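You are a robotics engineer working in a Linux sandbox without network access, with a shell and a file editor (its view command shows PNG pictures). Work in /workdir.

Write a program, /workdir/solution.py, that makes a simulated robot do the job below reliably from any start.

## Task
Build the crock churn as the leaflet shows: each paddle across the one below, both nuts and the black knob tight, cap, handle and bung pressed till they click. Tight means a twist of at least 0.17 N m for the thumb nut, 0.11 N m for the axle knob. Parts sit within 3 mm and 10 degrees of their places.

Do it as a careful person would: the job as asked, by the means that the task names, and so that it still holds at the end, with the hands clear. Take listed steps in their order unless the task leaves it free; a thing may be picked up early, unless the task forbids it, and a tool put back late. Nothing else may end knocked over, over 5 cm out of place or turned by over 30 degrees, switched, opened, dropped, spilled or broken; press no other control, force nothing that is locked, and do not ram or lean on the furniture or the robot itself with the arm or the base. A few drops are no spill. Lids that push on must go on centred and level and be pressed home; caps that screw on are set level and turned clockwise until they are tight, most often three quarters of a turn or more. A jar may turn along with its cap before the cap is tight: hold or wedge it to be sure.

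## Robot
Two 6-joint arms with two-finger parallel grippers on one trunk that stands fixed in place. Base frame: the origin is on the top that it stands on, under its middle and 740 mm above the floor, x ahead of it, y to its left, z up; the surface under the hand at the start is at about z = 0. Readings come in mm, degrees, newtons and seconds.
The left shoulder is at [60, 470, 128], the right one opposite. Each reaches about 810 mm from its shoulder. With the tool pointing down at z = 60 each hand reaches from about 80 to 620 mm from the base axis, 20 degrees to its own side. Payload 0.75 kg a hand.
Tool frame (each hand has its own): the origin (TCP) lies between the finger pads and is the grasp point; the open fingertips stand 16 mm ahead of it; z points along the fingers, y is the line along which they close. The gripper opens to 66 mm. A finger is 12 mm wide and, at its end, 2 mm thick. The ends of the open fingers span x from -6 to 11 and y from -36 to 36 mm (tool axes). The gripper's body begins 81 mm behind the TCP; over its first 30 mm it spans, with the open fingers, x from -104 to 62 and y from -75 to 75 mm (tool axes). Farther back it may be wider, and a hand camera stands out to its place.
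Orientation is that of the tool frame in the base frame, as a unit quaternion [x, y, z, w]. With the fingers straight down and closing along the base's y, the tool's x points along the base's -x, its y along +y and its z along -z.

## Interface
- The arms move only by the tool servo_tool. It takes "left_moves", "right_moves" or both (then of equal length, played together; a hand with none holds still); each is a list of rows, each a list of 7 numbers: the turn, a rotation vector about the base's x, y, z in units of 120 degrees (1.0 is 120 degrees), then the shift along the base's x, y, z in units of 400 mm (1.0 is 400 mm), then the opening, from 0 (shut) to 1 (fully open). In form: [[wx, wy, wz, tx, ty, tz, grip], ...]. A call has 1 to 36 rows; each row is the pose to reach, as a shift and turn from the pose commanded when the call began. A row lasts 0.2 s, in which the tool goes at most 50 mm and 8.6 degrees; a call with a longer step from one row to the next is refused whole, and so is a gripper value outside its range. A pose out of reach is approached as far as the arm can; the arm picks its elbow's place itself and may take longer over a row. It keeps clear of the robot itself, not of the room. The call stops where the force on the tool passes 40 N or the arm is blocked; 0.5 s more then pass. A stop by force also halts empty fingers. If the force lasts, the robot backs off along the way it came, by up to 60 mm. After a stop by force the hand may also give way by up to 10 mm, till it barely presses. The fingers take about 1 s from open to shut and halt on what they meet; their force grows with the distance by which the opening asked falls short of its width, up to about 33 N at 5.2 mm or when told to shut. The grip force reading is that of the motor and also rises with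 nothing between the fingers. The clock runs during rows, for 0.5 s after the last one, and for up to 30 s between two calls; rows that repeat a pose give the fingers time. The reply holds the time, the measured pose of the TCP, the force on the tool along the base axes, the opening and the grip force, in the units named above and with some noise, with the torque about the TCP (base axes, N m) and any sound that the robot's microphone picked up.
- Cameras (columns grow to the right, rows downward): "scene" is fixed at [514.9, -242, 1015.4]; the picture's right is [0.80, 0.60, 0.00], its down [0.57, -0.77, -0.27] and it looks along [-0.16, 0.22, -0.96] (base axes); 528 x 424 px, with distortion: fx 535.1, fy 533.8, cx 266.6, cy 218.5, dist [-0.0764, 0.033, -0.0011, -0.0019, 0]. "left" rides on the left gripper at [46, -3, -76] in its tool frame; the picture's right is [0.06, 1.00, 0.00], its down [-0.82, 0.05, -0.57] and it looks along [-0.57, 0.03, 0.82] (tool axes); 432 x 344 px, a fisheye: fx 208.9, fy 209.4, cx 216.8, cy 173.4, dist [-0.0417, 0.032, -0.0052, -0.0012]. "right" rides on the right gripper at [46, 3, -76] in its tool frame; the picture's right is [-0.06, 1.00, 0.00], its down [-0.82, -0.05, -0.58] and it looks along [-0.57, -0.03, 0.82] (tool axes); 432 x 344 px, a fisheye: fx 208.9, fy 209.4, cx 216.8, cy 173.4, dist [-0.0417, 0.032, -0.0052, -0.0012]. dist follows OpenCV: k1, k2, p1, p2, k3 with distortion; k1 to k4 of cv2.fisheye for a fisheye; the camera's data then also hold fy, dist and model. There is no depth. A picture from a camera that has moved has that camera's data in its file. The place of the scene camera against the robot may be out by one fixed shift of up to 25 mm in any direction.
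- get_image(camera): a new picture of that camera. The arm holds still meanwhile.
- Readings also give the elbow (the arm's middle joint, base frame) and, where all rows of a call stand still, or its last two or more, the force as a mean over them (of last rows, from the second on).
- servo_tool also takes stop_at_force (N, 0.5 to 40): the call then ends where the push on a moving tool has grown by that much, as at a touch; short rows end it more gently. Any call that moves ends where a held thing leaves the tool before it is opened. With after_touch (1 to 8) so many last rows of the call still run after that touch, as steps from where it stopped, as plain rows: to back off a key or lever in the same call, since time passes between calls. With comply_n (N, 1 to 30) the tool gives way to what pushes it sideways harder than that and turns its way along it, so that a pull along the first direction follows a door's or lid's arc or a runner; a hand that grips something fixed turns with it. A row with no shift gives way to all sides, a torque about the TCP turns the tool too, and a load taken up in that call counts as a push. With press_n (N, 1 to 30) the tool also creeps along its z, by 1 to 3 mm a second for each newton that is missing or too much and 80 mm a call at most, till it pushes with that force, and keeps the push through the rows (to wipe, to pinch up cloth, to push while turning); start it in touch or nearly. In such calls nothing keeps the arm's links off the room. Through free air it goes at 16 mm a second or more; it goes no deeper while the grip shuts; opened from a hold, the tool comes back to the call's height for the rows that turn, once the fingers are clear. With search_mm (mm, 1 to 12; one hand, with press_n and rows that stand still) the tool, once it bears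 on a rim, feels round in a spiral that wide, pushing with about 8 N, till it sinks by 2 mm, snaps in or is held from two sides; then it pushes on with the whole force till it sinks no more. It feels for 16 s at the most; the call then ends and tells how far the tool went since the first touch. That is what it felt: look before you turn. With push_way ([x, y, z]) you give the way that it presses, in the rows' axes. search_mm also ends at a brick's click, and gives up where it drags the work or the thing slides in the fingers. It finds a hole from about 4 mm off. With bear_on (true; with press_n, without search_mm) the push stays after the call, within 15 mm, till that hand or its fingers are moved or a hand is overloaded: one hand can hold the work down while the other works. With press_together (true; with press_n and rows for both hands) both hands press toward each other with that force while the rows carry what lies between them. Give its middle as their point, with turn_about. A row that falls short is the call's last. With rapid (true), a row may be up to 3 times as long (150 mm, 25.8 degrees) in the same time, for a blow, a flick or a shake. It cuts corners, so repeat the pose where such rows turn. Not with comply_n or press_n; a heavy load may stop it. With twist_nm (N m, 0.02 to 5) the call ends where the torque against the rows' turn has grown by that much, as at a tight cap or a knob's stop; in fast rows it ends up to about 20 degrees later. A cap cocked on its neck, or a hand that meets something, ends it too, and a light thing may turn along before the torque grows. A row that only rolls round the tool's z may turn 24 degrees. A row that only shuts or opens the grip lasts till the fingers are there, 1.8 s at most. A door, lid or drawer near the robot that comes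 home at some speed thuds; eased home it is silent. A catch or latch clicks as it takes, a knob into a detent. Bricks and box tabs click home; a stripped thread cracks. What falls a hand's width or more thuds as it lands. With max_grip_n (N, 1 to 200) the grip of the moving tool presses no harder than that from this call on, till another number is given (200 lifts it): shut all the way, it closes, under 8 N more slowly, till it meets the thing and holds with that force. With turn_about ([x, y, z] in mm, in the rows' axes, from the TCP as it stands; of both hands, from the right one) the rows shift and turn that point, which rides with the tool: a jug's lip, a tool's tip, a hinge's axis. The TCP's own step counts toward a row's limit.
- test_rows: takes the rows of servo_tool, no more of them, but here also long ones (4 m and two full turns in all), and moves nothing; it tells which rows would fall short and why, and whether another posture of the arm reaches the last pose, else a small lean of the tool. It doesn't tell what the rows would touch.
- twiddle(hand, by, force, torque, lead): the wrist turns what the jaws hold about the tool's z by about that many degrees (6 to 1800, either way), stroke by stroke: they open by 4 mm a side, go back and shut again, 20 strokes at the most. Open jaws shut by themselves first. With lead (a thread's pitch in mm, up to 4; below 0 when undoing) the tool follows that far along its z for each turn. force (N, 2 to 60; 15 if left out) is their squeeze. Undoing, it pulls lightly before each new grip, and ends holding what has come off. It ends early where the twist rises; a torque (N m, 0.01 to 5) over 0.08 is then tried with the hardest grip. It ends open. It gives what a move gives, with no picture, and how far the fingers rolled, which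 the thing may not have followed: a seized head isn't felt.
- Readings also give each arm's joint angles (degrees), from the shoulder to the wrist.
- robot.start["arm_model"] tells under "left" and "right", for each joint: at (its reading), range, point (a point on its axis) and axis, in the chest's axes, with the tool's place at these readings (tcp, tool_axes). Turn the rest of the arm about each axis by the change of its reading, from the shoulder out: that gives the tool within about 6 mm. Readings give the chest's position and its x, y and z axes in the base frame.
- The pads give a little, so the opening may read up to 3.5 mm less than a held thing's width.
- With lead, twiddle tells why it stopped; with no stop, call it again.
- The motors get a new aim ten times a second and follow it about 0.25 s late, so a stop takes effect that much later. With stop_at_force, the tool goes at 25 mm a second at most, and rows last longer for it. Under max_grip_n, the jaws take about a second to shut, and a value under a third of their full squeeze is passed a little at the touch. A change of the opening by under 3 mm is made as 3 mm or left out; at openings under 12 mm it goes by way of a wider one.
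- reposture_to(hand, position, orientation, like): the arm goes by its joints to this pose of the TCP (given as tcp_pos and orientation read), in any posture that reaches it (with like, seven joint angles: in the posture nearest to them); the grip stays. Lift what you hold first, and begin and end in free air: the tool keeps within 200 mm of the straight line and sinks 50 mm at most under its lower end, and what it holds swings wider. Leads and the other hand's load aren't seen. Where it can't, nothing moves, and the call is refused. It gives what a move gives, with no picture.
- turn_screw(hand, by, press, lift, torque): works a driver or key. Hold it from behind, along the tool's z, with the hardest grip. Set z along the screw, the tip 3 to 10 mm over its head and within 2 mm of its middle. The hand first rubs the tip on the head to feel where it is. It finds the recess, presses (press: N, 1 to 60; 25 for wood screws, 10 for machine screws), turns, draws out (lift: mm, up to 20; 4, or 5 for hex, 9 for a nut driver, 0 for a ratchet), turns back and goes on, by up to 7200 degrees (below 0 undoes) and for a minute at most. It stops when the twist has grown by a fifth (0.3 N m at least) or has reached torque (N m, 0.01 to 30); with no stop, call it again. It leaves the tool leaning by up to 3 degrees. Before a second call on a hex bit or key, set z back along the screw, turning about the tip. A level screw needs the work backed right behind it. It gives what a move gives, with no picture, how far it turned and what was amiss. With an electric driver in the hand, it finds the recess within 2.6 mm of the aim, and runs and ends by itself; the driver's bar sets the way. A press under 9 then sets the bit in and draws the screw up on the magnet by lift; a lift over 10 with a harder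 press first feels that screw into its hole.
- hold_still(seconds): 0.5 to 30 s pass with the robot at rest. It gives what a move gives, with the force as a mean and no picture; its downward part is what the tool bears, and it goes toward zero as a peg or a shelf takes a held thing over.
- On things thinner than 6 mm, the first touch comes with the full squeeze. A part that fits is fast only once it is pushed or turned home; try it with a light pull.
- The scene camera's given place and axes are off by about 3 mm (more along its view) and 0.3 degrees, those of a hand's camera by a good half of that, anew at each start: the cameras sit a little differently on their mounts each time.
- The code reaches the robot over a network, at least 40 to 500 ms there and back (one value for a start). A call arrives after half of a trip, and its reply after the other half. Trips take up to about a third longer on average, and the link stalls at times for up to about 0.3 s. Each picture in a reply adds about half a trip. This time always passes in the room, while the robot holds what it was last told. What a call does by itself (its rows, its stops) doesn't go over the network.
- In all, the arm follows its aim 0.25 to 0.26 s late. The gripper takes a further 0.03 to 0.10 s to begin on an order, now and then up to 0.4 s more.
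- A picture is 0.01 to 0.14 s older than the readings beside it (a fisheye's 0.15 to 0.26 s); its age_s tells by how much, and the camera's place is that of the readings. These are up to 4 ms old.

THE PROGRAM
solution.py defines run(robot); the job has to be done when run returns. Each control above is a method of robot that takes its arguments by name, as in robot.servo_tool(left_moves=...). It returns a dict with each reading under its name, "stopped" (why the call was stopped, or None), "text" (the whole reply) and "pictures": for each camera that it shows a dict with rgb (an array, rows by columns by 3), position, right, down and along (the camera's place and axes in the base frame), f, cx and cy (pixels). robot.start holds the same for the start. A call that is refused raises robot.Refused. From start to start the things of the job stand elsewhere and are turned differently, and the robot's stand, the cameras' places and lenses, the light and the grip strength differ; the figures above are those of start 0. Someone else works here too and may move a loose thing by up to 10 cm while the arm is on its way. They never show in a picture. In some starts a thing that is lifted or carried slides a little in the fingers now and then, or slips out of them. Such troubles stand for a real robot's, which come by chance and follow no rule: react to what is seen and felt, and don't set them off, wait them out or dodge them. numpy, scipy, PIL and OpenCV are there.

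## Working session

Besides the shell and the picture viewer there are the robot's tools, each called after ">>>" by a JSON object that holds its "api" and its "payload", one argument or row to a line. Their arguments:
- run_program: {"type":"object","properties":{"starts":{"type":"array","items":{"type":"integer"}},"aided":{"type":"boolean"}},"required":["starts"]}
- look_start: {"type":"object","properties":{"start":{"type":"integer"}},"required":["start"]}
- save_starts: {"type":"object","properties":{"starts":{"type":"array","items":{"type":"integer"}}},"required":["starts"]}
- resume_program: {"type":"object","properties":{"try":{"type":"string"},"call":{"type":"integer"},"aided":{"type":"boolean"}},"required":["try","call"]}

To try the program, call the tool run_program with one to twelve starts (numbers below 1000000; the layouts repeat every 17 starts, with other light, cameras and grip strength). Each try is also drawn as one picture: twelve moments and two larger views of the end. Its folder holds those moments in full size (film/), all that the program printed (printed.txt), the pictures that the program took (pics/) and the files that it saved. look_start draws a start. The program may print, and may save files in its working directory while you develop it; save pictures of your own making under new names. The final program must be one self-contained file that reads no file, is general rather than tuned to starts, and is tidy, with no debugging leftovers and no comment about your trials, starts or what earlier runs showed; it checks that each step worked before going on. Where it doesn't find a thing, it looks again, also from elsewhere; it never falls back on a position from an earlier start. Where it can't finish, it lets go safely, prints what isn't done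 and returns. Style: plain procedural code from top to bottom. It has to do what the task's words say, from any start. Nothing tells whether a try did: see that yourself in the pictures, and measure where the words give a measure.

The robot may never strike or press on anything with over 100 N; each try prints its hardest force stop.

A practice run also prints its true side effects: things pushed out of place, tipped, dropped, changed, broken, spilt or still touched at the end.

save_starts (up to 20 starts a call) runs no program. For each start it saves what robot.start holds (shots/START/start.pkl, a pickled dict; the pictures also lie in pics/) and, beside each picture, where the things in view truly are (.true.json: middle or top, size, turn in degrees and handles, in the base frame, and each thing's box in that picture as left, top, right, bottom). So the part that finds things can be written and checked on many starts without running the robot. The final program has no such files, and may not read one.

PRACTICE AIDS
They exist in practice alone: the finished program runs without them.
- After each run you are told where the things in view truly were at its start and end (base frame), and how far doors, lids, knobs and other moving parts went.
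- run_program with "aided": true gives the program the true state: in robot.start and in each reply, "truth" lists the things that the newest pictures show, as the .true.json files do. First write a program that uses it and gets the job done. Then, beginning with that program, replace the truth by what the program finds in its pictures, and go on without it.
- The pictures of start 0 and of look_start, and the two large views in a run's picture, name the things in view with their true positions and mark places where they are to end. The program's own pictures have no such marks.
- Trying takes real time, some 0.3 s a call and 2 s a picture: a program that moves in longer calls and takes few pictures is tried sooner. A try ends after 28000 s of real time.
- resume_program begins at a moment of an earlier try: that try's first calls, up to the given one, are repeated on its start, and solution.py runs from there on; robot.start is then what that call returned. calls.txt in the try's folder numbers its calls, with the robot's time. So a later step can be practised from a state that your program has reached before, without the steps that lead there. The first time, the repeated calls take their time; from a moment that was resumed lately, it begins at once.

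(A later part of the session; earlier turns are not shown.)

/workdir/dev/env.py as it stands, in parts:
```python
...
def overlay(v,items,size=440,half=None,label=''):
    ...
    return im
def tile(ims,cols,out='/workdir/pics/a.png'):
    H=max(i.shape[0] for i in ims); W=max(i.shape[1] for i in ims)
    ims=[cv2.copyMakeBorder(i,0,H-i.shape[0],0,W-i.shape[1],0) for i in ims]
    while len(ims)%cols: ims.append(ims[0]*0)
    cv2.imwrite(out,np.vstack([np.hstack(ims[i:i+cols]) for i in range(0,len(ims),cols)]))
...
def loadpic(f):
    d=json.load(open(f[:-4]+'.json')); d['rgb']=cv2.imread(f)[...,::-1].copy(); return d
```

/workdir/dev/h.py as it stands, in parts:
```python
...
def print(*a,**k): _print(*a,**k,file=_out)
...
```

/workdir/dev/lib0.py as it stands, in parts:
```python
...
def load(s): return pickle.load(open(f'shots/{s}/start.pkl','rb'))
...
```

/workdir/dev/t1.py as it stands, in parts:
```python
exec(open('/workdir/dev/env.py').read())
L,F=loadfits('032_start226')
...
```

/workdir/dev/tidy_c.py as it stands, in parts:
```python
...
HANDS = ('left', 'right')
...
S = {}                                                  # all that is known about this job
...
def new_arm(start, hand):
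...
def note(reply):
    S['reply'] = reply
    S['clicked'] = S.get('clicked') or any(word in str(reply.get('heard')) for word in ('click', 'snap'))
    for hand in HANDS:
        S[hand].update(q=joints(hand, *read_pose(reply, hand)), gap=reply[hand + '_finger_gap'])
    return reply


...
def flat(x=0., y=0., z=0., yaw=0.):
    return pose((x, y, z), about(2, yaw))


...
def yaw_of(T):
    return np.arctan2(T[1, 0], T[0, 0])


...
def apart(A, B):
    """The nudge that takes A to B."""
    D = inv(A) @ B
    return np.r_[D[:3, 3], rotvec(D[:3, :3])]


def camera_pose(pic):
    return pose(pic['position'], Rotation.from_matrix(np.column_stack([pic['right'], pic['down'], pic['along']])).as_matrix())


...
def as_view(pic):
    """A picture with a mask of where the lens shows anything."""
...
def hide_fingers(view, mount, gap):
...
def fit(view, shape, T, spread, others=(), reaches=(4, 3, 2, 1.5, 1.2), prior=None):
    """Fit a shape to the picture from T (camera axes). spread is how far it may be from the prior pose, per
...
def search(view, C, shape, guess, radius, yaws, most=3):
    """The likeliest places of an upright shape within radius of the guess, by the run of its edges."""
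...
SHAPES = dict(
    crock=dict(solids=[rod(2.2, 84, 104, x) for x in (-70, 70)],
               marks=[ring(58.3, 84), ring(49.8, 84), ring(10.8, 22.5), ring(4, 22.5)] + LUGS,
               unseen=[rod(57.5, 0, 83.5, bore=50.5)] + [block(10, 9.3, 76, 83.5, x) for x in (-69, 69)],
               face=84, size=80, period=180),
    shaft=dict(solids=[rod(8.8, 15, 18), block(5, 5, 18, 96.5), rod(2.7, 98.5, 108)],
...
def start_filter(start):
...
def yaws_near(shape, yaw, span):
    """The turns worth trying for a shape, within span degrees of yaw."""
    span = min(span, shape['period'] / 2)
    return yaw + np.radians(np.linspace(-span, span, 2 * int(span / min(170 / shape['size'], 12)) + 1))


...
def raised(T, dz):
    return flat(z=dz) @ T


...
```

>>> {"api": "run_program", "payload": {
  "starts": [271,272,273,274,275,277,278,279,280,281,283,284],
  "aided": false
}}

```text
start 271: the program ran to its end; ended at 1788 s after 1051 calls; force stops 0; side effects: none; picture: runs/045_start271/film.png
truly, at the start (base frame, mm): churn crock middle [322.0, -60.0, 62.0], turned 135.0 degrees; dasher shaft middle [184.0, 7.0, 64.0], turned 135.0 degrees; churn paddle middle [598.0, -216.0, 17.0], turned 135.0 degrees; churn paddle middle [509.0, -127.0, 17.0], turned 135.0 degrees; churn paddle middle [641.0, -172.0, 17.0], turned 135.0 degrees; churn paddle middle [553.0, -83.0, 17.0], turned 135.0 degrees; gear plate middle [470.0, -251.0, 42.0], turned 135.0 degrees; brass pinion middle [269.0, 92.0, 16.0], turned 135.0 degrees; crank wheel middle [110.0, 110.0, 21.0], turned 135.0 degrees; thumb nut middle [318.0, 141.0, 16.0], turned 135.0 degrees; thumb nut middle [274.0, 185.0, 16.0], turned 135.0 degrees; shaft cap middle [225.0, 136.0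, 17.0], turned 135.0 degrees; axle knob middle [230.0, 230.0, 16.0], turned 135.0 degrees; crank handle middle [187.0, 272.0, 35.0], turned 135.0 degrees; cork bung middle [159.0, 202.0, 21.0], turned 135.0 degrees; crock churn board middle [350.0, -32.0, 13.0], turned 135.0 degrees
truly, at the end (base frame, mm): churn crock middle [323.0, -62.0, 62.0], turned 134.0 degrees; gear plate middle [324.0, -63.0, 115.0], turned 135.0 degrees; brass pinion middle [323.0, -62.0, 111.0], turned 135.0 degrees; crank wheel middle [292.0, -94.0, 116.0], turned 133.0 degrees; thumb nut middle [372.0, -112.0, 111.0], turned 39.0 degrees; thumb nut middle [275.0, -11.0, 111.0], turned 110.0 degrees; shaft cap middle [323.0, -62.0, 125.0], turned 75.0 degrees; axle knob middle [291.0, -95.0, 134.0], turned 93.0 degrees; crank handle middle [275.0, -110.0, 138.0], turned 86.0 degrees; cork bung middle [351.0, -37.0, 119.0], turned 104.0 degrees; crock churn leaflet middle [169.0, -236.0, 133.0], turned 135.0 degrees
Trouble with the paddle: the paddle sits askew in the fingers.
Trouble with the wheel: the wheel is not where it was.
The churn is built.

start 272: the program ran to its end; ended at 40 s after 19 calls; force stops 0; side effects: none; picture: runs/045_start272/film.png
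truly, at the start (base frame, mm): churn crock middle [290.0, 31.0, 62.0], turned 46.0 degrees; dasher shaft middle [355.0, 170.0, 64.0], turned 46.0 degrees; churn paddle middle [139.0, -247.0, 17.0], turned 46.0 degrees; churn paddle middle [226.0, -158.0, 17.0], turned 46.0 degrees; churn paddle middle [183.0, -290.0, 17.0], turned 46.0 degrees; churn paddle middle [270.0, -201.0, 17.0], turned 46.0 degrees; gear plate middle [101.0, -121.0, 42.0], turned 46.0 degrees; brass pinion middle [441.0, 86.0, 16.0], turned 46.0 degrees; crank wheel middle [456.0, 246.0, 21.0], turned 46.0 degrees; thumb nut middle [491.0, 38.0, 16.0], turned 46.0 degrees; thumb nut middle [535.0, 82.0, 16.0], turned 46.0 degrees; shaft cap middle [484.0, 131.0, 17.0], turned 46.0 degrees; axle knob middle [578.0, 127.0, 16.0], turned 46.0 degrees; crank handle middle [620.0, 171.0, 35.0], turned 46.0 degrees; cork bung middle [549.0, 198.0, 21.0], turned 46.0 degrees; crock churn leaflet middle [169.0, 226.0, 133.0], turned 45.0 degrees
truly, at the end (base frame, mm): churn crock middle [290.0, 31.0, 62.0], turned 46.0 degrees; dasher shaft middle [355.0, 170.0, 64.0], turned 46.0 degrees; churn paddle middle [139.0, -247.0, 17.0], turned 46.0 degrees; churn paddle middle [226.0, -158.0, 17.0], turned 46.0 degrees; churn paddle middle [183.0, -290.0, 17.0], turned 46.0 degrees; churn paddle middle [270.0, -201.0, 17.0], turned 46.0 degrees; gear plate middle [101.0, -121.0, 42.0], turned 46.0 degrees; brass pinion middle [441.0, 86.0, 16.0], turned 46.0 degrees; crank wheel middle [456.0, 246.0, 21.0], turned 46.0 degrees; thumb nut middle [491.0, 38.0, 16.0], turned 46.0 degrees; thumb nut middle [535.0, 82.0, 16.0], turned 46.0 degrees; shaft cap middle [484.0, 131.0, 17.0], turned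 46.0 degrees; axle knob middle [578.0, 127.0, 16.0], turned 46.0 degrees; crank handle middle [620.0, 171.0, 35.0], turned 46.0 degrees; cork bung middle [549.0, 198.0, 21.0], turned 46.0 degrees; crock churn board middle [319.0, 3.0, 13.0], turned 46.0 degrees
Stopped: the churn cannot be made out from the left hand.
Not done: shaft, paddle, paddle, paddle, paddle, plate, nut, nut, pinion, cap, wheel, knob, handle, bung.

start 273: the program ran to its end; ended at 1323 s after 763 calls; force stops 6, the hardest at 60 N; side effects: none; picture: runs/045_start273/film.png
truly, at the start (base frame, mm): churn crock middle [322.0, -60.0, 62.0], turned 135.0 degrees; dasher shaft middle [184.0, 7.0, 64.0], turned 135.0 degrees; churn paddle middle [598.0, -216.0, 17.0], turned 135.0 degrees; churn paddle middle [509.0, -127.0, 17.0], turned 135.0 degrees; churn paddle middle [641.0, -172.0, 17.0], turned 135.0 degrees; churn paddle middle [553.0, -83.0, 17.0], turned 135.0 degrees; gear plate middle [470.0, -251.0, 42.0], turned 135.0 degrees; brass pinion middle [269.0, 92.0, 16.0], turned 135.0 degrees; crank wheel middle [110.0, 110.0, 21.0], turned 135.0 degrees; thumb nut middle [318.0, 141.0, 16.0], turned 135.0 degrees; thumb nut middle [274.0, 185.0, 16.0], turned 135.0 degrees; shaft cap middle [225.0, 136.0, 17.0], turned 135.0 degrees; axle knob middle [230.0, 230.0, 16.0], turned 135.0 degrees; crank handle middle [187.0, 272.0, 35.0], turned 135.0 degrees; cork bung middle [159.0, 202.0, 21.0], turned 135.0 degrees; crock churn leaflet middle [162.0, -227.0, 133.0], turned 136.0 degrees
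truly, at the end (base frame, mm): churn crock middle [522.0, -330.0, 68.0], turned 49.0 degrees; gear plate middle [528.0, -335.0, 121.0], turned 49.0 degrees; brass pinion middle [531.0, -335.0, 116.0], turned 50.0 degrees; crank wheel middle [110.0, 110.0, 21.0], turned 135.0 degrees; thumb nut middle [481.0, -388.0, 116.0], turned 9.0 degrees; thumb nut middle [572.0, -281.0, 117.0], turned 50.0 degrees; shaft cap middle [533.0, -336.0, 129.0], turned 29.0 degrees; axle knob middle [230.0, 230.0, 16.0], turned 135.0 degrees; crank handle middle [187.0, 272.0, 35.0], turned 135.0 degrees; cork bung middle [159.0, 202.0, 21.0], turned 135.0 degrees; crock churn leaflet middle [162.0, -227.0, 133.0], turned 136.0 degrees
Trouble with the nut: the nut is not where it was.
Trouble with the cap: the cap is not in its place.
Trouble with the cap: the cap is not in its place.
Trouble with the cap: the churn is not where it was.
Trouble with the cap: the right arm was stopped on its way.
Trouble with the cap: the right arm was stopped on its way.
Trouble with the cap: the right arm was stopped on its way.
Trouble with the cap: the right arm was stopped on its way.
Trouble with the cap: the right arm was stopped on its way.
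Not done: cap, wheel, knob, handle, bung.

start 274: the program ran to its end; ended at 1734 s after 1085 calls; force stops 0; side effects: none; picture: runs/045_start274/film.png
truly, at the start (base frame, mm): churn crock middle [319.0, -62.0, 62.0], turned 134.0 degrees; dasher shaft middle [182.0, 7.0, 64.0], turned 134.0 degrees; churn paddle middle [593.0, -221.0, 17.0], turned 134.0 degrees; churn paddle middle [506.0, -132.0, 17.0], turned 134.0 degrees; churn paddle middle [637.0, -178.0, 17.0], turned 134.0 degrees; churn paddle middle [550.0, -88.0, 17.0], turned 134.0 degrees; gear plate middle [465.0, -255.0, 42.0], turned 134.0 degrees; brass pinion middle [268.0, 91.0, 16.0], turned 134.0 degrees; crank wheel middle [110.0, 111.0, 21.0], turned 134.0 degrees; thumb nut middle [319.0, 140.0, 16.0], turned 134.0 degrees; thumb nut middle [275.0, 184.0, 16.0], turned 134.0 degrees; shaft cap middle [225.0, 135.0, 17.0], turned 134.0 degrees; axle knob middle [232.0, 229.0, 16.0], turned 134.0 degrees; crank handle middle [190.0, 272.0, 35.0], turned 134.0 degrees; cork bung middle [160.0, 202.0, 21.0], turned 134.0 degrees; crock churn leaflet middle [172.0, -234.0, 133.0], turned 135.0 degrees
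truly, at the end (base frame, mm): churn crock middle [310.0, -79.0, 62.0], turned 130.0 degrees; gear plate middle [310.0, -78.0, 115.0], turned 130.0 degrees; brass pinion middle [311.0, -78.0, 111.0], turned -50.0 degrees; crank wheel middle [275.0, -107.0, 116.0], turned 129.0 degrees; thumb nut middle [355.0, -133.0, 111.0], turned 32.0 degrees; thumb nut middle [266.0, -25.0, 111.0], turned 115.0 degrees; shaft cap middle [311.0, -79.0, 125.0], turned 89.0 degrees; axle knob middle [275.0, -107.0, 134.0], turned 74.0 degrees; crank handle middle [257.0, -122.0, 138.0], turned 88.0 degrees; cork bung middle [339.0, -54.0, 119.0], turned 98.0 degrees; crock churn leaflet middle [172.0, -234.0, 133.0], turned 135.0 degrees
The churn is built.

start 275: the program ran to its end; ended at 1672 s after 980 calls; force stops 0; side effects: none; picture: runs/045_start275/film.png
truly, at the start (base frame, mm): churn crock middle [314.0, -57.0, 62.0], turned 134.0 degrees; dasher shaft middle [177.0, 12.0, 64.0], turned 134.0 degrees; churn paddle middle [589.0, -215.0, 17.0], turned 134.0 degrees; churn paddle middle [501.0, -126.0, 17.0], turned 134.0 degrees; churn paddle middle [633.0, -172.0, 17.0], turned 134.0 degrees; churn paddle middle [545.0, -82.0, 17.0], turned 134.0 degrees; gear plate middle [461.0, -249.0, 42.0], turned 134.0 degrees; brass pinion middle [263.0, 96.0, 16.0], turned 134.0 degrees; crank wheel middle [104.0, 115.0, 21.0], turned 134.0 degrees; thumb nut middle [313.0, 145.0, 16.0], turned 134.0 degrees; thumb nut middle [269.0, 189.0, 16.0], turned 134.0 degrees; shaft cap middle [219.0, 140.0, 17.0], turned 134.0 degrees; axle knob middle [225.0, 234.0, 16.0], turned 134.0 degrees; crank handle middle [183.0, 277.0, 35.0], turned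 134.0 degrees; cork bung middle [154.0, 206.0, 21.0], turned 134.0 degrees; crock churn leaflet middle [163.0, -219.0, 133.0], turned 135.0 degrees
truly, at the end (base frame, mm): churn crock middle [317.0, -62.0, 62.0], turned 129.0 degrees; gear plate middle [317.0, -63.0, 115.0], turned 130.0 degrees; brass pinion middle [316.0, -63.0, 111.0], turned -48.0 degrees; crank wheel middle [282.0, -92.0, 116.0], turned 129.0 degrees; thumb nut middle [361.0, -116.0, 111.0], turned 20.0 degrees; thumb nut middle [272.0, -8.0, 111.0], turned 131.0 degrees; shaft cap middle [316.0, -62.0, 125.0], turned 133.0 degrees; axle knob middle [282.0, -92.0, 134.0], turned 158.0 degrees; crank handle middle [263.0, -107.0, 138.0], turned 70.0 degrees; cork bung middle [345.0, -39.0, 119.0], turned 72.0 degrees; crock churn leaflet middle [163.0, -219.0, 133.0], turned 135.0 degrees
The churn is built.

start 277: the program ran to its end; ended at 1765 s after 975 calls; force stops 0; side effects: none; picture: runs/045_start277/film.png
truly, at the start (base frame, mm): churn crock middle [322.0, -60.0, 62.0], turned 135.0 degrees; dasher shaft middle [184.0, 7.0, 64.0], turned 135.0 degrees; churn paddle middle [598.0, -216.0, 17.0], turned 135.0 degrees; churn paddle middle [509.0, -127.0, 17.0], turned 135.0 degrees; churn paddle middle [641.0, -172.0, 17.0], turned 135.0 degrees; churn paddle middle [553.0, -83.0, 17.0], turned 135.0 degrees; gear plate middle [470.0, -251.0, 42.0], turned 135.0 degrees; brass pinion middle [269.0, 92.0, 16.0], turned 135.0 degrees; crank wheel middle [110.0, 110.0, 21.0], turned 135.0 degrees; thumb nut middle [318.0, 141.0, 16.0], turned 135.0 degrees; thumb nut middle [274.0, 185.0, 16.0], turned 135.0 degrees; shaft cap middle [225.0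, 136.0, 17.0], turned 135.0 degrees; axle knob middle [230.0, 230.0, 16.0], turned 135.0 degrees; crank handle middle [187.0, 272.0, 35.0], turned 135.0 degrees; cork bung middle [159.0, 202.0, 21.0], turned 135.0 degrees; crock churn leaflet middle [163.0, -219.0, 133.0], turned 135.0 degrees
truly, at the end (base frame, mm): churn crock middle [321.0, -64.0, 62.0], turned 130.0 degrees; gear plate middle [322.0, -64.0, 115.0], turned 130.0 degrees; brass pinion middle [321.0, -64.0, 111.0], turned 133.0 degrees; crank wheel middle [288.0, -93.0, 116.0], turned 128.0 degrees; thumb nut middle [366.0, -117.0, 111.0], turned 46.0 degrees; thumb nut middle [276.0, -10.0, 111.0], turned 134.0 degrees; shaft cap middle [321.0, -64.0, 125.0], turned 86.0 degrees; axle knob middle [287.0, -94.0, 134.0], turned 133.0 degrees; crank handle middle [269.0, -108.0, 138.0], turned 53.0 degrees; cork bung middle [350.0, -40.0, 119.0], turned 70.0 degrees; crock churn leaflet middle [163.0, -219.0, 133.0], turned 135.0 degrees
The churn is built.

start 278: the program ran to its end; ended at 2170 s after 1106 calls; force stops 0; side effects: none; picture: runs/045_start278/film.png
truly, at the start (base frame, mm): churn crock middle [322.0, -60.0, 62.0], turned 135.0 degrees; dasher shaft middle [184.0, 7.0, 64.0], turned 135.0 degrees; churn paddle middle [598.0, -216.0, 17.0], turned 135.0 degrees; churn paddle middle [509.0, -127.0, 17.0], turned 135.0 degrees; churn paddle middle [641.0, -172.0, 17.0], turned 135.0 degrees; churn paddle middle [553.0, -83.0, 17.0], turned 135.0 degrees; gear plate middle [470.0, -251.0, 42.0], turned 135.0 degrees; brass pinion middle [269.0, 92.0, 16.0], turned 135.0 degrees; crank wheel middle [110.0, 110.0, 21.0], turned 135.0 degrees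; thumb nut middle [318.0, 141.0, 16.0], turned 135.0 degrees; thumb nut middle [274.0, 185.0, 16.0], turned 135.0 degrees; shaft cap middle [225.0, 136.0, 17.0], turned 135.0 degrees; axle knob middle [230.0, 230.0, 16.0], turned 135.0 degrees; crank handle middle [187.0, 272.0, 35.0], turned 135.0 degrees; cork bung middle [159.0, 202.0, 21.0], turned 135.0 degrees; crock churn leaflet middle [160.0, -228.0, 133.0], turned 133.0 degrees
truly, at the end (base frame, mm): churn crock middle [323.0, -63.0, 62.0], turned 135.0 degrees; gear plate middle [324.0, -63.0, 115.0], turned 135.0 degrees; brass pinion middle [323.0, -63.0, 111.0], turned 139.0 degrees; crank wheel middle [292.0, -95.0, 116.0], turned 133.0 degrees; thumb nut middle [372.0, -113.0, 111.0], turned 60.0 degrees; thumb nut middle [274.0, -13.0, 111.0], turned -178.0 degrees; shaft cap middle [323.0, -63.0, 125.0], turned 108.0 degrees; axle knob middle [292.0, -96.0, 134.0], turned 104.0 degrees; crank handle middle [275.0, -111.0, 138.0], turned 88.0 degrees; cork bung middle [350.0, -37.0, 119.0], turned 91.0 degrees; crock churn leaflet middle [160.0, -228.0, 133.0], turned 133.0 degrees
Trouble with the paddle: the paddle is not where it was.
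Trouble with the paddle: the paddle sits askew in the fingers.
Trouble with the nut: the nut slipped out of the fingers.
The churn is built.

start 279: the program ran to its end; ended at 1660 s after 1084 calls; force stops 0; side effects: none; picture: runs/045_start279/film.png
truly, at the start (base frame, mm): churn crock middle [320.0, -62.0, 62.0], turned 135.0 degrees; dasher shaft middle [181.0, 4.0, 64.0], turned 135.0 degrees; churn paddle middle [597.0, -215.0, 17.0], turned 135.0 degrees; churn paddle middle [508.0, -128.0, 17.0], turned 135.0 degrees; churn paddle middle [640.0, -171.0, 17.0], turned 135.0 degrees; churn paddle middle [551.0, -83.0, 17.0], turned 135.0 degrees; gear plate middle [470.0, -252.0, 42.0], turned 135.0 degrees; brass pinion middle [265.0, 90.0, 16.0], turned 135.0 degrees; crank wheel middle [106.0, 106.0, 21.0], turned 135.0 degrees; thumb nut middle [314.0, 140.0, 16.0], turned 135.0 degrees; thumb nut middle [270.0, 183.0, 16.0], turned 135.0 degrees; shaft cap middle [221.0, 133.0, 17.0], turned 135.0 degrees; axle knob middle [225.0, 227.0, 16.0], turned 135.0 degrees; crank handle middle [183.0, 269.0, 35.0], turned 135.0 degrees; cork bung middle [155.0, 198.0, 21.0], turned 135.0 degrees; crock churn leaflet middle [163.0, -219.0, 133.0], turned 135.0 degrees
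truly, at the end (base frame, mm): churn crock middle [322.0, -69.0, 62.0], turned 131.0 degrees; gear plate middle [323.0, -69.0, 115.0], turned 131.0 degrees; brass pinion middle [322.0, -69.0, 111.0], turned 133.0 degrees; crank wheel middle [289.0, -99.0, 116.0], turned 130.0 degrees; thumb nut middle [368.0, -122.0, 111.0], turned 60.0 degrees; thumb nut middle [276.0, -16.0, 111.0], turned 113.0 degrees; shaft cap middle [322.0, -69.0, 125.0], turned 101.0 degrees; axle knob middle [289.0, -99.0, 134.0], turned 64.0 degrees; crank handle middle [271.0, -114.0, 138.0], turned 54.0 degrees; cork bung middle [350.0, -45.0, 119.0], turned 96.0 degrees; crock churn leaflet middle [163.0, -219.0, 133.0], turned 135.0 degrees
Trouble with the bung: the bung is not where it was.
The churn is built.

start 280: the program ran to its end; ended at 2032 s after 1012 calls; force stops 0; side effects: none; picture: runs/045_start280/film.png
truly, at the start (base frame, mm): churn crock middle [322.0, -60.0, 62.0], turned 135.0 degrees; dasher shaft middle [184.0, 7.0, 64.0], turned 135.0 degrees; churn paddle middle [598.0, -216.0, 17.0], turned 135.0 degrees; churn paddle middle [509.0, -127.0, 17.0], turned 135.0 degrees; churn paddle middle [641.0, -172.0, 17.0], turned 135.0 degrees; churn paddle middle [553.0, -83.0, 17.0], turned 135.0 degrees; gear plate middle [470.0, -251.0, 42.0], turned 135.0 degrees; brass pinion middle [269.0, 92.0, 16.0], turned 135.0 degrees; crank wheel middle [110.0, 110.0, 21.0], turned 135.0 degrees; thumb nut middle [318.0, 141.0, 16.0], turned 135.0 degrees; thumb nut middle [274.0, 185.0, 16.0], turned 135.0 degrees; shaft cap middle [225.0, 136.0, 17.0], turned 135.0 degrees; axle knob middle [230.0, 230.0, 16.0], turned 135.0 degrees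; crank handle middle [187.0, 272.0, 35.0], turned 135.0 degrees; cork bung middle [159.0, 202.0, 21.0], turned 135.0 degrees; crock churn leaflet middle [182.0, -238.0, 133.0], turned 135.0 degrees
truly, at the end (base frame, mm): churn crock middle [326.0, -63.0, 62.0], turned 135.0 degrees; gear plate middle [327.0, -62.0, 115.0], turned 135.0 degrees; brass pinion middle [327.0, -62.0, 111.0], turned 135.0 degrees; crank wheel middle [295.0, -94.0, 116.0], turned 136.0 degrees; thumb nut middle [376.0, -112.0, 111.0], turned 56.0 degrees; thumb nut middle [277.0, -13.0, 111.0], turned 127.0 degrees; shaft cap middle [327.0, -63.0, 125.0], turned 104.0 degrees; axle knob middle [295.0, -94.0, 134.0], turned 101.0 degrees; crank handle middle [279.0, -111.0, 138.0], turned 79.0 degrees; cork bung middle [353.0, -36.0, 119.0], turned 105.0 degrees; crock churn leaflet middle [182.0, -238.0, 133.0], turned 135.0 degrees
The churn is built.

start 281: the program ran to its end; ended at 1964 s after 1063 calls; force stops 0; side effects: none; picture: runs/045_start281/film.png
truly, at the start (base frame, mm): churn crock middle [315.0, -64.0, 62.0], turned 135.0 degrees; dasher shaft middle [177.0, 4.0, 64.0], turned 135.0 degrees; churn paddle middle [590.0, -219.0, 17.0], turned 135.0 degrees; churn paddle middle [502.0, -131.0, 17.0], turned 135.0 degrees; churn paddle middle [634.0, -176.0, 17.0], turned 135.0 degrees; churn paddle middle [546.0, -87.0, 17.0], turned 135.0 degrees; gear plate middle [463.0, -255.0, 42.0], turned 135.0 degrees; brass pinion middle [262.0, 88.0, 16.0], turned 135.0 degrees; crank wheel middle [103.0, 106.0, 21.0], turned 135.0 degrees; thumb nut middle [311.0, 138.0, 16.0], turned 135.0 degrees; thumb nut middle [268.0, 182.0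, 16.0], turned 135.0 degrees; shaft cap middle [218.0, 132.0, 17.0], turned 135.0 degrees; axle knob middle [223.0, 226.0, 16.0], turned 135.0 degrees; crank handle middle [181.0, 269.0, 35.0], turned 135.0 degrees; cork bung middle [152.0, 198.0, 21.0], turned 135.0 degrees; crock churn leaflet middle [163.0, -219.0, 133.0], turned 135.0 degrees
truly, at the end (base frame, mm): churn crock middle [312.0, -66.0, 62.0], turned 132.0 degrees; gear plate middle [313.0, -66.0, 115.0], turned 133.0 degrees; brass pinion middle [313.0, -67.0, 111.0], turned 133.0 degrees; crank wheel middle [280.0, -97.0, 116.0], turned 132.0 degrees; thumb nut middle [360.0, -117.0, 111.0], turned 97.0 degrees; thumb nut middle [265.0, -14.0, 111.0], turned 108.0 degrees; shaft cap middle [313.0, -66.0, 125.0], turned 105.0 degrees; axle knob middle [279.0, -97.0, 134.0], turned 167.0 degrees; crank handle middle [262.0, -112.0, 138.0], turned 71.0 degrees; cork bung middle [340.0, -40.0, 119.0], turned 89.0 degrees; crock churn leaflet middle [163.0, -219.0, 133.0], turned 135.0 degrees
The churn is built.

start 283: the program ran to its end; ended at 1593 s after 1023 calls; force stops 0; side effects: none; picture: runs/045_start283/film.png
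truly, at the start (base frame, mm): churn crock middle [324.0, -59.0, 62.0], turned 134.0 degrees; dasher shaft middle [187.0, 10.0, 64.0], turned 134.0 degrees; churn paddle middle [597.0, -219.0, 17.0], turned 134.0 degrees; churn paddle middle [510.0, -130.0, 17.0], turned 134.0 degrees; churn paddle middle [642.0, -176.0, 17.0], turned 134.0 degrees; churn paddle middle [555.0, -86.0, 17.0], turned 134.0 degrees; gear plate middle [470.0, -253.0, 42.0], turned 134.0 degrees; brass pinion middle [273.0, 93.0, 16.0], turned 134.0 degrees; crank wheel middle [115.0, 113.0, 21.0], turned 134.0 degrees; thumb nut middle [324.0, 142.0, 16.0], turned 134.0 degrees; thumb nut middle [280.0, 187.0, 16.0], turned 134.0 degrees; shaft cap middle [230.0, 138.0, 17.0], turned 134.0 degrees; axle knob middle [237.0, 232.0, 16.0], turned 134.0 degrees; crank handle middle [195.0, 275.0, 35.0], turned 134.0 degrees; cork bung middle [165.0, 205.0, 21.0], turned 134.0 degrees; crock churn leaflet middle [169.0, -236.0, 133.0], turned 138.0 degrees
truly, at the end (base frame, mm): churn crock middle [323.0, -66.0, 62.0], turned 128.0 degrees; gear plate middle [324.0, -66.0, 115.0], turned 128.0 degrees; brass pinion middle [324.0, -64.0, 111.0], turned 134.0 degrees; crank wheel middle [288.0, -94.0, 116.0], turned 128.0 degrees; thumb nut middle [366.0, -121.0, 111.0], turned 23.0 degrees; thumb nut middle [280.0, -10.0, 111.0], turned 106.0 degrees; shaft cap middle [324.0, -65.0, 125.0], turned 74.0 degrees; axle knob middle [288.0, -94.0, 134.0], turned 59.0 degrees; crank handle middle [270.0, -108.0, 138.0], turned 82.0 degrees; cork bung middle [353.0, -43.0, 119.0], turned 112.0 degrees; crock churn leaflet middle [169.0, -236.0, 133.0], turned 138.0 degrees
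The churn is built.

start 284: the program ran to its end; ended at 1733 s after 1076 calls; force stops 0; side effects: none; picture: runs/045_start284/film.png
truly, at the start (base frame, mm): churn crock middle [322.0, -60.0, 62.0], turned 135.0 degrees; dasher shaft middle [184.0, 7.0, 64.0], turned 135.0 degrees; churn paddle middle [598.0, -216.0, 17.0], turned 135.0 degrees; churn paddle middle [509.0, -127.0, 17.0], turned 135.0 degrees; churn paddle middle [641.0, -172.0, 17.0], turned 135.0 degrees; churn paddle middle [553.0, -83.0, 17.0], turned 135.0 degrees; gear plate middle [470.0, -251.0, 42.0], turned 135.0 degrees; brass pinion middle [269.0, 92.0, 16.0], turned 135.0 degrees; crank wheel middle [110.0, 110.0, 21.0], turned 135.0 degrees; thumb nut middle [318.0, 141.0, 16.0], turned 135.0 degrees; thumb nut middle [274.0, 185.0, 16.0], turned 135.0 degrees; shaft cap middle [225.0, 136.0, 17.0], turned 135.0 degrees; axle knob middle [230.0, 230.0, 16.0], turned 135.0 degrees; crank handle middle [187.0, 272.0, 35.0], turned 135.0 degrees; cork bung middle [159.0, 202.0, 21.0], turned 135.0 degrees; crock churn leaflet middle [163.0, -219.0, 133.0], turned 135.0 degrees
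truly, at the end (base frame, mm): churn crock middle [317.0, -61.0, 62.0], turned 129.0 degrees; gear plate middle [318.0, -61.0, 115.0], turned 130.0 degrees; brass pinion middle [317.0, -61.0, 111.0], turned 129.0 degrees; crank wheel middle [283.0, -90.0, 116.0], turned 129.0 degrees; thumb nut middle [361.0, -115.0, 111.0], turned 71.0 degrees; thumb nut middle [273.0, -6.0, 111.0], turned 115.0 degrees; shaft cap middle [317.0, -61.0, 125.0], turned 85.0 degrees; axle knob middle [282.0, -90.0, 134.0], turned 63.0 degrees; crank handle middle [265.0, -104.0, 138.0], turned 84.0 degrees; cork bung middle [346.0, -37.0, 119.0], turned 85.0 degrees; crock churn leaflet middle [163.0, -219.0, 133.0], turned 135.0 degrees
Trouble with the plate: the plate slipped out of the fingers.
Trouble with the nut: the nut is not where it was.
The churn is built.
```

```bash
cd /workdir; ls runs/045_start272 runs/045_start272/pics; cat runs/045_start272/calls.txt | cut -c1-200; ls runs/045_start273/pics | tail -60 | grep png | tr '\n' ' '; grep -n -i "stop" runs/045_start273/calls.txt | cut -c1-250
```

```text
runs/045_start272:
calls.txt
film
film.png
pics
printed.txt
solution.py

runs/045_start272/pics:
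000_left.json
000_left.png
000_right.json
000_right.png
000_scene.json
000_scene.png
009_scene.json
009_scene.png
013_right.json
013_right.png
020_left.json
020_left.png
022_left.json
022_left.png
025_left.json
025_left.png
1 0.8 s reposture_to
2 4.3 s servo_tool
3 6.0 s servo_tool
4 6.9 s reposture_to
5 9.9 s servo_tool
6 11.2 s servo_tool
7 11.4 s get_image
8 21.0 s servo_tool
9 23.5 s servo_tool
10 23.6 s get_image
11 27.2 s servo_tool
12 29.9 s servo_tool
13 32.8 s servo_tool
14 35.0 s servo_tool
15 35.2 s get_image
16 37.4 s servo_tool
17 37.6 s get_image
18 39.8 s servo_tool
19 40.0 s get_image
662_left.png 683_left.png 685_left.png 688_left.png 692_left.png 694_left.png 704_right.png 707_right.png 711_right.png 713_right.png 716_right.png 722_right.png 728_left.png 731_left.png 735_left.png 737_left.png 746_right.png 749_right.png 753_right.png 755_right.png 758_right.png 768_right.png 780_right.png 784_right.png 786_right.png 790_right.png 792_right.png 795_right.png 799_right.png 801_right.png 
```

View /workdir/runs/045_start273/film.png

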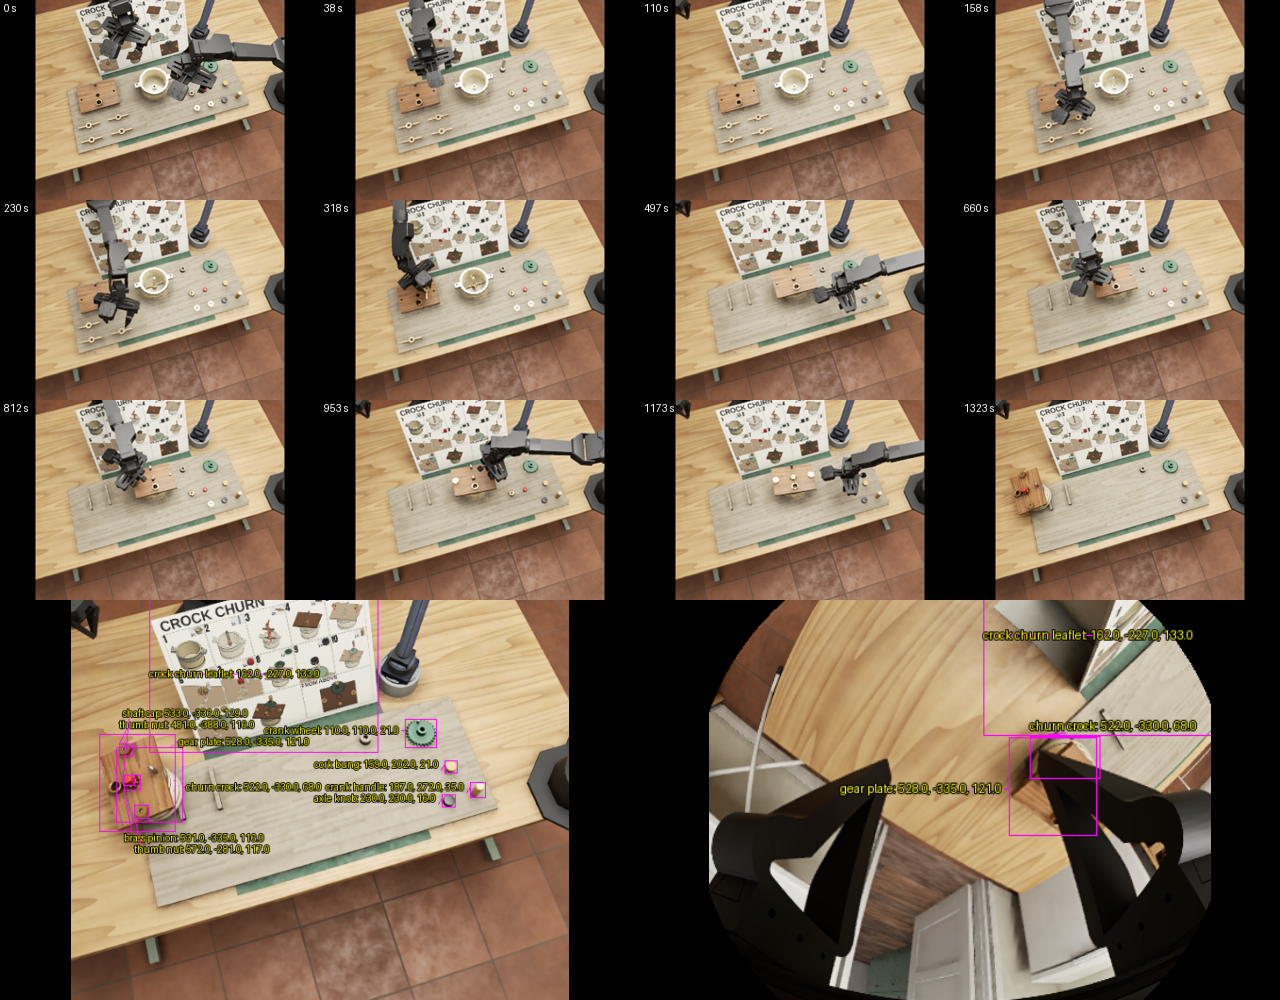

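```bash
cd /workdir; tail -62 runs/045_start273/calls.txt | tr '\n' ';' | sed 's/servo_tool/sv/g'; cat > /tmp/t10.py <<'E'
exec(open('/workdir/dev/env.py').read())
def show(run,names,cols,out):
    ims=[]
    for n in names:
        im=cv2.imread('/workdir/runs/%s/pics/%s.png'%(run,n)); cv2.putText(im,n,(3,14),0,.5,(0,255,255),1); ims.append(im)
    tile(ims,cols,out)
show('045_start273','749_right 753_right 755_right 758_right 768_right 780_right 784_right 786_right 790_right 792_right 795_right 799_right 801_right'.split()[1:],4,'/workdir/pics/a.png')
show('045_start272','009_scene 013_right 020_left 022_left 025_left 000_left'.split(),3,'/workdir/pics/b.png')
E
python /tmp/t10.py; python -c "
import json;print(json.load(open('/workdir/runs/045_start272/pics/020_left.json')))"
```

```text
702 1223.3 s sv;703 1225.6 s sv;704 1225.8 s get_image;705 1228.6 s sv;706 1230.3 s sv;707 1232.2 s sv;708 1234.1 s sv;709 1236.1 s sv;710 1237.2 s sv;711 1239.3 s sv;712 1240.8 s sv;713 1241.0 s get_image;714 1242.9 s sv;715 1244.6 s sv;716 1246.7 s sv;717 1249.3 s sv;718 1251.2 s sv;719 1253.1 s sv;720 1255.0 s sv;721 1256.9 s sv;722 1258.8 s sv;723 1261.0 s sv;724 1262.7 s sv;725 1262.9 s get_image;726 1264.2 s sv;727 1266.7 s sv;728 1268.5 s sv;729 1268.7 s get_image;730 1270.7 s sv;731 1270.9 s get_image;732 1272.2 s sv;733 1274.7 s sv;734 1276.7 s sv;735 1276.9 s get_image;736 1278.8 s sv;737 1279.0 s get_image;738 1280.9 s sv;739 1283.0 s sv;740 1283.2 s get_image;741 1285.5 s sv;742 1286.8 s sv;743 1288.9 s sv;744 1289.1 s get_image;745 1290.8 s sv;746 1291.0 s get_image;747 1296.0 s sv;748 1297.4 s reposture_to;749 1298.9 s sv;750 1300.3 s reposture_to;751 1301.8 s sv;752 1303.2 s reposture_to;753 1304.7 s sv;754 1306.1 s reposture_to;755 1307.7 s sv;756 1309.1 s reposture_to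;757 1310.6 s sv;758 1313.4 s sv;759 1314.9 s sv;760 1317.6 s sv;761 1318.6 s reposture_to;762 1321.5 s sv;763 1322.5 s reposture_to;{'position': [268.0, 69.7, 250.6], 'right': [0.8547, 0.5192, -0.0008], 'down': [0.4273, -0.7024, 0.5692], 'along': [0.295, -0.4869, -0.8221], 'f': 208.9, 'cx': 216.8, 'cy': 173.4, 'fy': 209.4, 'dist': [-0.0417, 0.032, -0.0052, -0.0012], 'model': 'fisheye', 'age_s': 0.178}
```

View /workdir/pics/a.png

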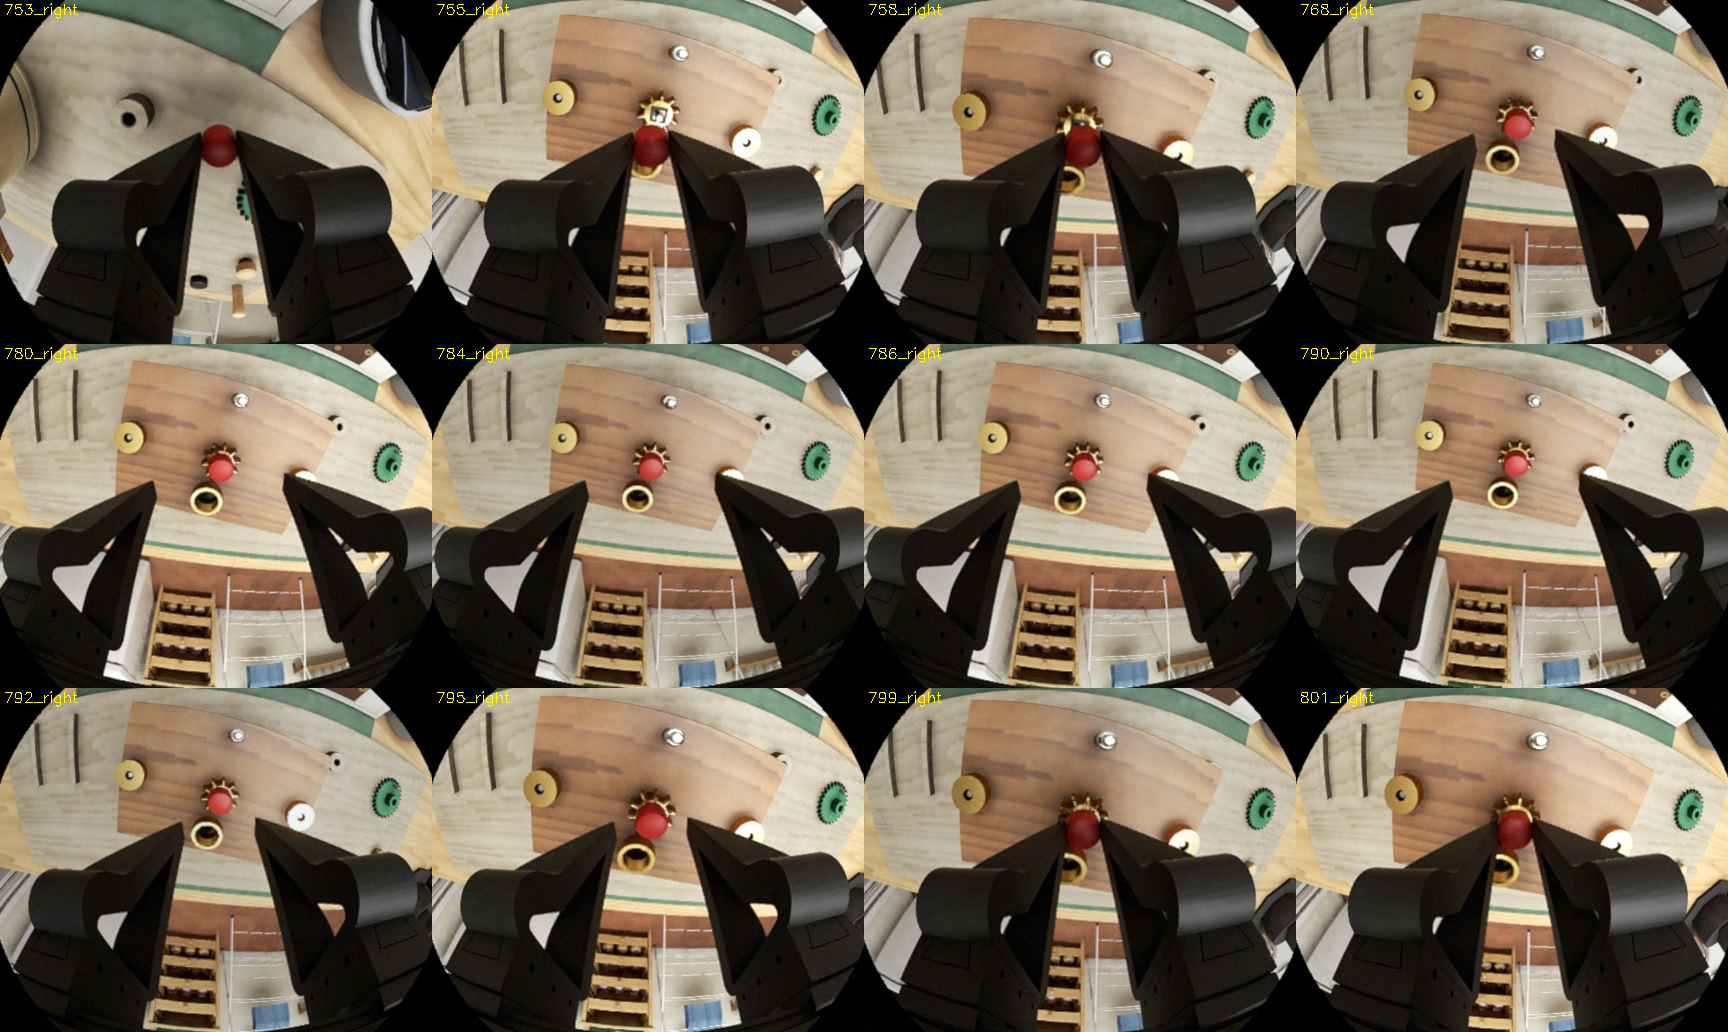

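View /workdir/pics/b.png

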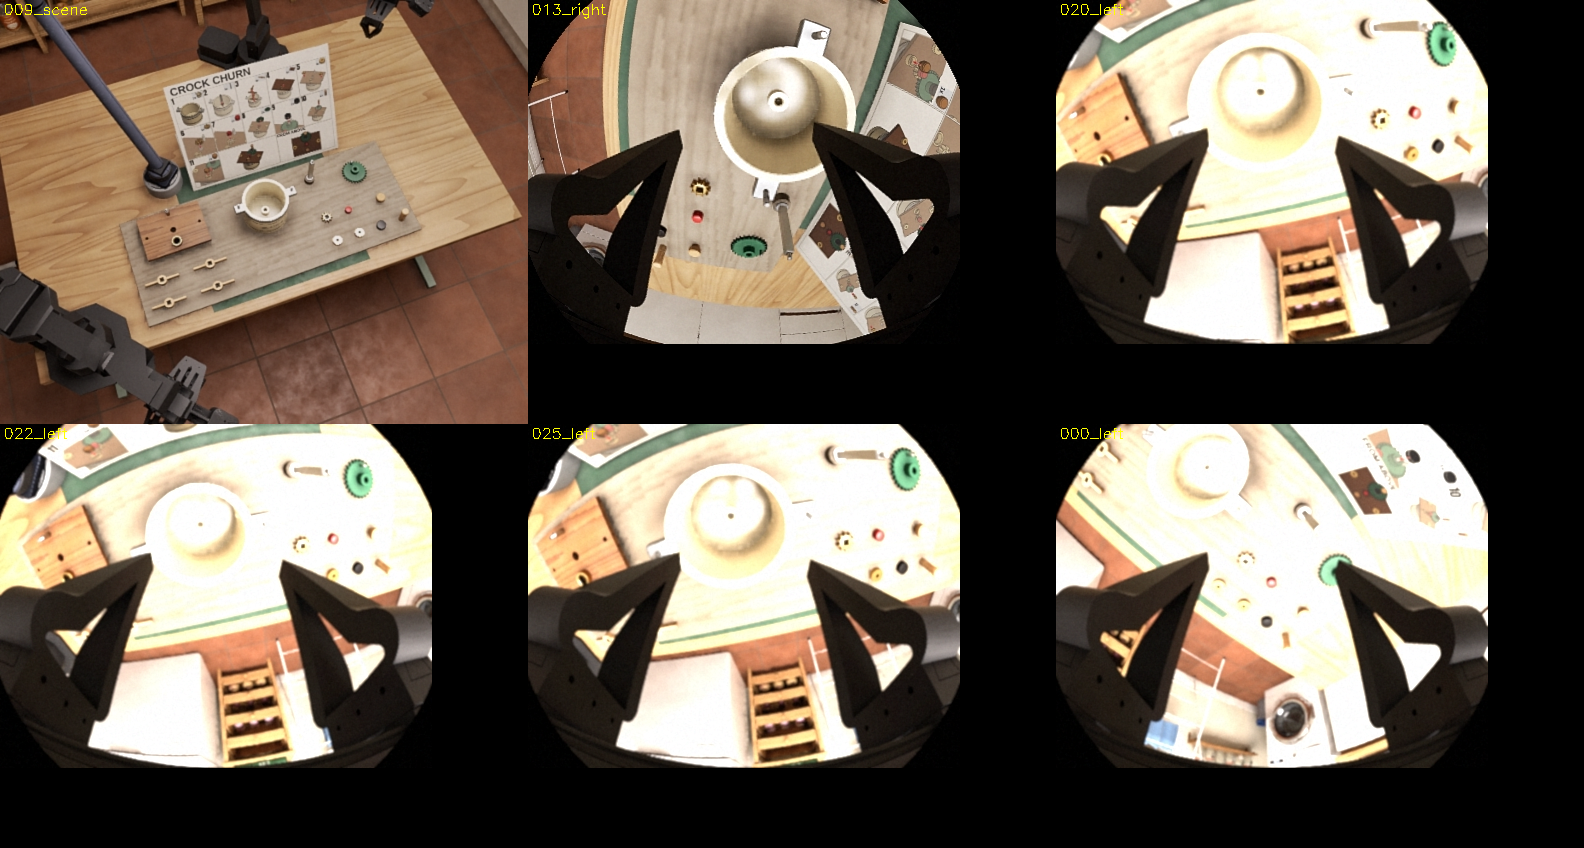

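>>> {"api": "save_starts", "payload": {
  "starts": [272,273]
}}

```text
shots/272: start.pkl, pics/000_scene.true.json, pics/000_right.true.json, pics/000_left.true.json
shots/273: start.pkl, pics/000_scene.true.json, pics/000_right.true.json, pics/000_left.true.json
```

```bash
cd /workdir; cat > /tmp/t11.py <<'E'
import glob,cv2,numpy as np,re
rows={}
for d in glob.glob('/workdir/runs/*_start*')+glob.glob('/workdir/shots/*'):
    n=int(re.findall(r'\d+',d)[-1])
    for cam in ('left','right','scene'):
        f=glob.glob(d+'/pics/000_%s.png'%cam)
        if f and '/04[34]' not in d and (n,cam) not in rows:
            im=cv2.imread(f[0]); H,W=im.shape[:2]; c=im[20:130,110:320] if cam!='scene' else im
            rows[n,cam]=(np.median(c),(c.min(2)>=250).mean())
for cam in ('hand','scene'):
    r=sorted([(v,k) for k,v in rows.items() if (k[1]=='scene')==(cam=='scene')],reverse=True)
    print(cam,len(r),np.percentile([v[0] for v,k in r],[0,2,10,50,90,98,100]))
    print([(k,int(v[0]),round(v[1],2)) for v,k in r[:14]]); print([(k,int(v[0])) for v,k in r[-6:]])
im=cv2.imread('/workdir/runs/045_start272/pics/020_left.png')
print(im[100,120:280:4].tolist())
E
python /tmp/t11.py
```

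```text
hand 292 [115.   128.82 139.1  159.   183.   197.   254.  ]
[((272, 'left'), 254, np.float64(0.44)), ((113, 'left'), 223, np.float64(0.02)), ((108, 'left'), 220, np.float64(0.01)), ((200, 'right'), 208, np.float64(0.14)), ((108, 'right'), 198, np.float64(0.09)), ((15, 'right'), 197, np.float64(0.1)), ((263, 'left'), 197, np.float64(0.02)), ((246, 'left'), 196, np.float64(0.02)), ((20, 'right'), 193, np.float64(0.07)), ((250, 'left'), 193, np.float64(0.03)), ((139, 'left'), 193, np.float64(0.01)), ((110, 'left'), 193, np.float64(0.01)), ((252, 'left'), 193, np.float64(0.01)), ((20, 'left'), 191, np.float64(0.01))]
[((245, 'left'), 128), ((23, 'right'), 125), ((124, 'left'), 123), ((133, 'left'), 119), ((204, 'left'), 117), ((244, 'left'), 115)]
scene 146 [ 94.   96.9 111.  132.  154.  171.4 185. ]
[((276, 'scene'), 185, np.float64(0.05)), ((137, 'scene'), 178, np.float64(0.04)), ((0, 'scene'), 175, np.float64(0.02)), ((108, 'scene'), 171, np.float64(0.0)), ((110, 'scene'), 164, np.float64(0.0)), ((19, 'scene'), 164, np.float64(0.0)), ((246, 'scene'), 162, np.float64(0.03)), ((227, 'scene'), 160, np.float64(0.01)), ((8, 'scene'), 159, np.float64(0.0)), ((113, 'scene'), 157, np.float64(0.01)), ((212, 'scene'), 157, np.float64(0.0)), ((278, 'scene'), 157, np.float64(0.0)), ((103, 'scene'), 156, np.float64(0.01)), ((263, 'scene'), 155, np.float64(0.0))]
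[((215, 'scene'), 102), ((270, 'scene'), 100), ((109, 'scene'), 97), ((3, 'scene'), 96), ((272, 'scene'), 94), ((258, 'scene'), 94)]
[[188, 229, 255], [180, 217, 252], [174, 208, 242], [242, 254, 255], [255, 255, 255], [255, 255, 255], [255, 255, 255], [255, 255, 255], [253, 255, 255], [227, 252, 252], [200, 253, 255], [177, 226, 254], [196, 245, 255], [240, 255, 255], [254, 254, 255], [254, 253, 252], [253, 253, 252], [253, 252, 254], [255, 255, 255], [255, 255, 255], [253, 254, 253], [252, 254, 254], [255, 255, 255], [255, 255, 255], [255, 255, 255], [254, 253, 253], [255, 255, 255], [255, 255, 255], [239, 254, 255], [162, 201, 226], [126, 164, 190], [109, 146, 171], [105, 150, 182], [124, 177, 214], [154, 215, 254], [164, 231, 255], [174, 237, 251], [253, 255, 255], [255, 255, 255], [255, 255, 255]]
```

```bash
cd /workdir; cat > /tmp/t12.py <<'E'
exec(open('/workdir/dev/env.py').read())
st=pickle.load(open('/workdir/shots/273/start.pkl','rb'))
S.update(slack=0)
for h in HANDS: new_arm(st,h)
note(st); start_filter(st)
ims=[]
for n in '728_left 735_left 737_left 755_right 758_right 768_right 780_right 784_right 786_right 790_right'.split():
    pic=loadpic('/workdir/runs/045_start273/pics/%s.png'%n); h=n[4:]; v=as_view(pic); hide_fingers(v,S[h]['mount'],66 if n[:3] in('780','784','786','790','737') else 40 if n[:3]=='768' else 18 if h=='right' else 28)
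    C=camera_pose(pic); W=flat(322,-62,94.5,np.radians(132)); best=(0,)
    for dz in (-12,0,12):
        for _,U in search(v,C,SHAPES['plate'],raised(W,dz),35,yaws_near(SHAPES['plate'],yaw_of(W),12)):
            T,_,sc=fit(v,SHAPES['plate'],inv(C)@U,np.array([20,20,20,.1,.1,.1]),reaches=(6,4,3,2,1.5,1.2))
            if sc>best[0]: best=(sc,T)
    P=best[1]; out='%s plate %.2f'%(n,best[0]); items=[(SHAPES['plate'],P)]
    for name,z in (('pinion',95-84.5),('cap',108-84.5)):
        if name=='cap' and int(n[:3])<760: continue
        for oth in ([(SHAPES['plate'],P)],):
            T,_,sc=fit(v,SHAPES[name],P@flat(z=z),np.array([1,1,2.5,.01,.01,.1]),oth); out+=' | %s %.2f %s'%(name,sc,apart(P@flat(z=z),T)[:3].round(1)); items.append((SHAPES[name],T))
    print(out); ims.append(overlay(v,items[1:],340,40,n))
tile(ims,5)
E
python /tmp/t12.py
```

```text
bash: 17815 Killed                     python /tmp/t12.py
```

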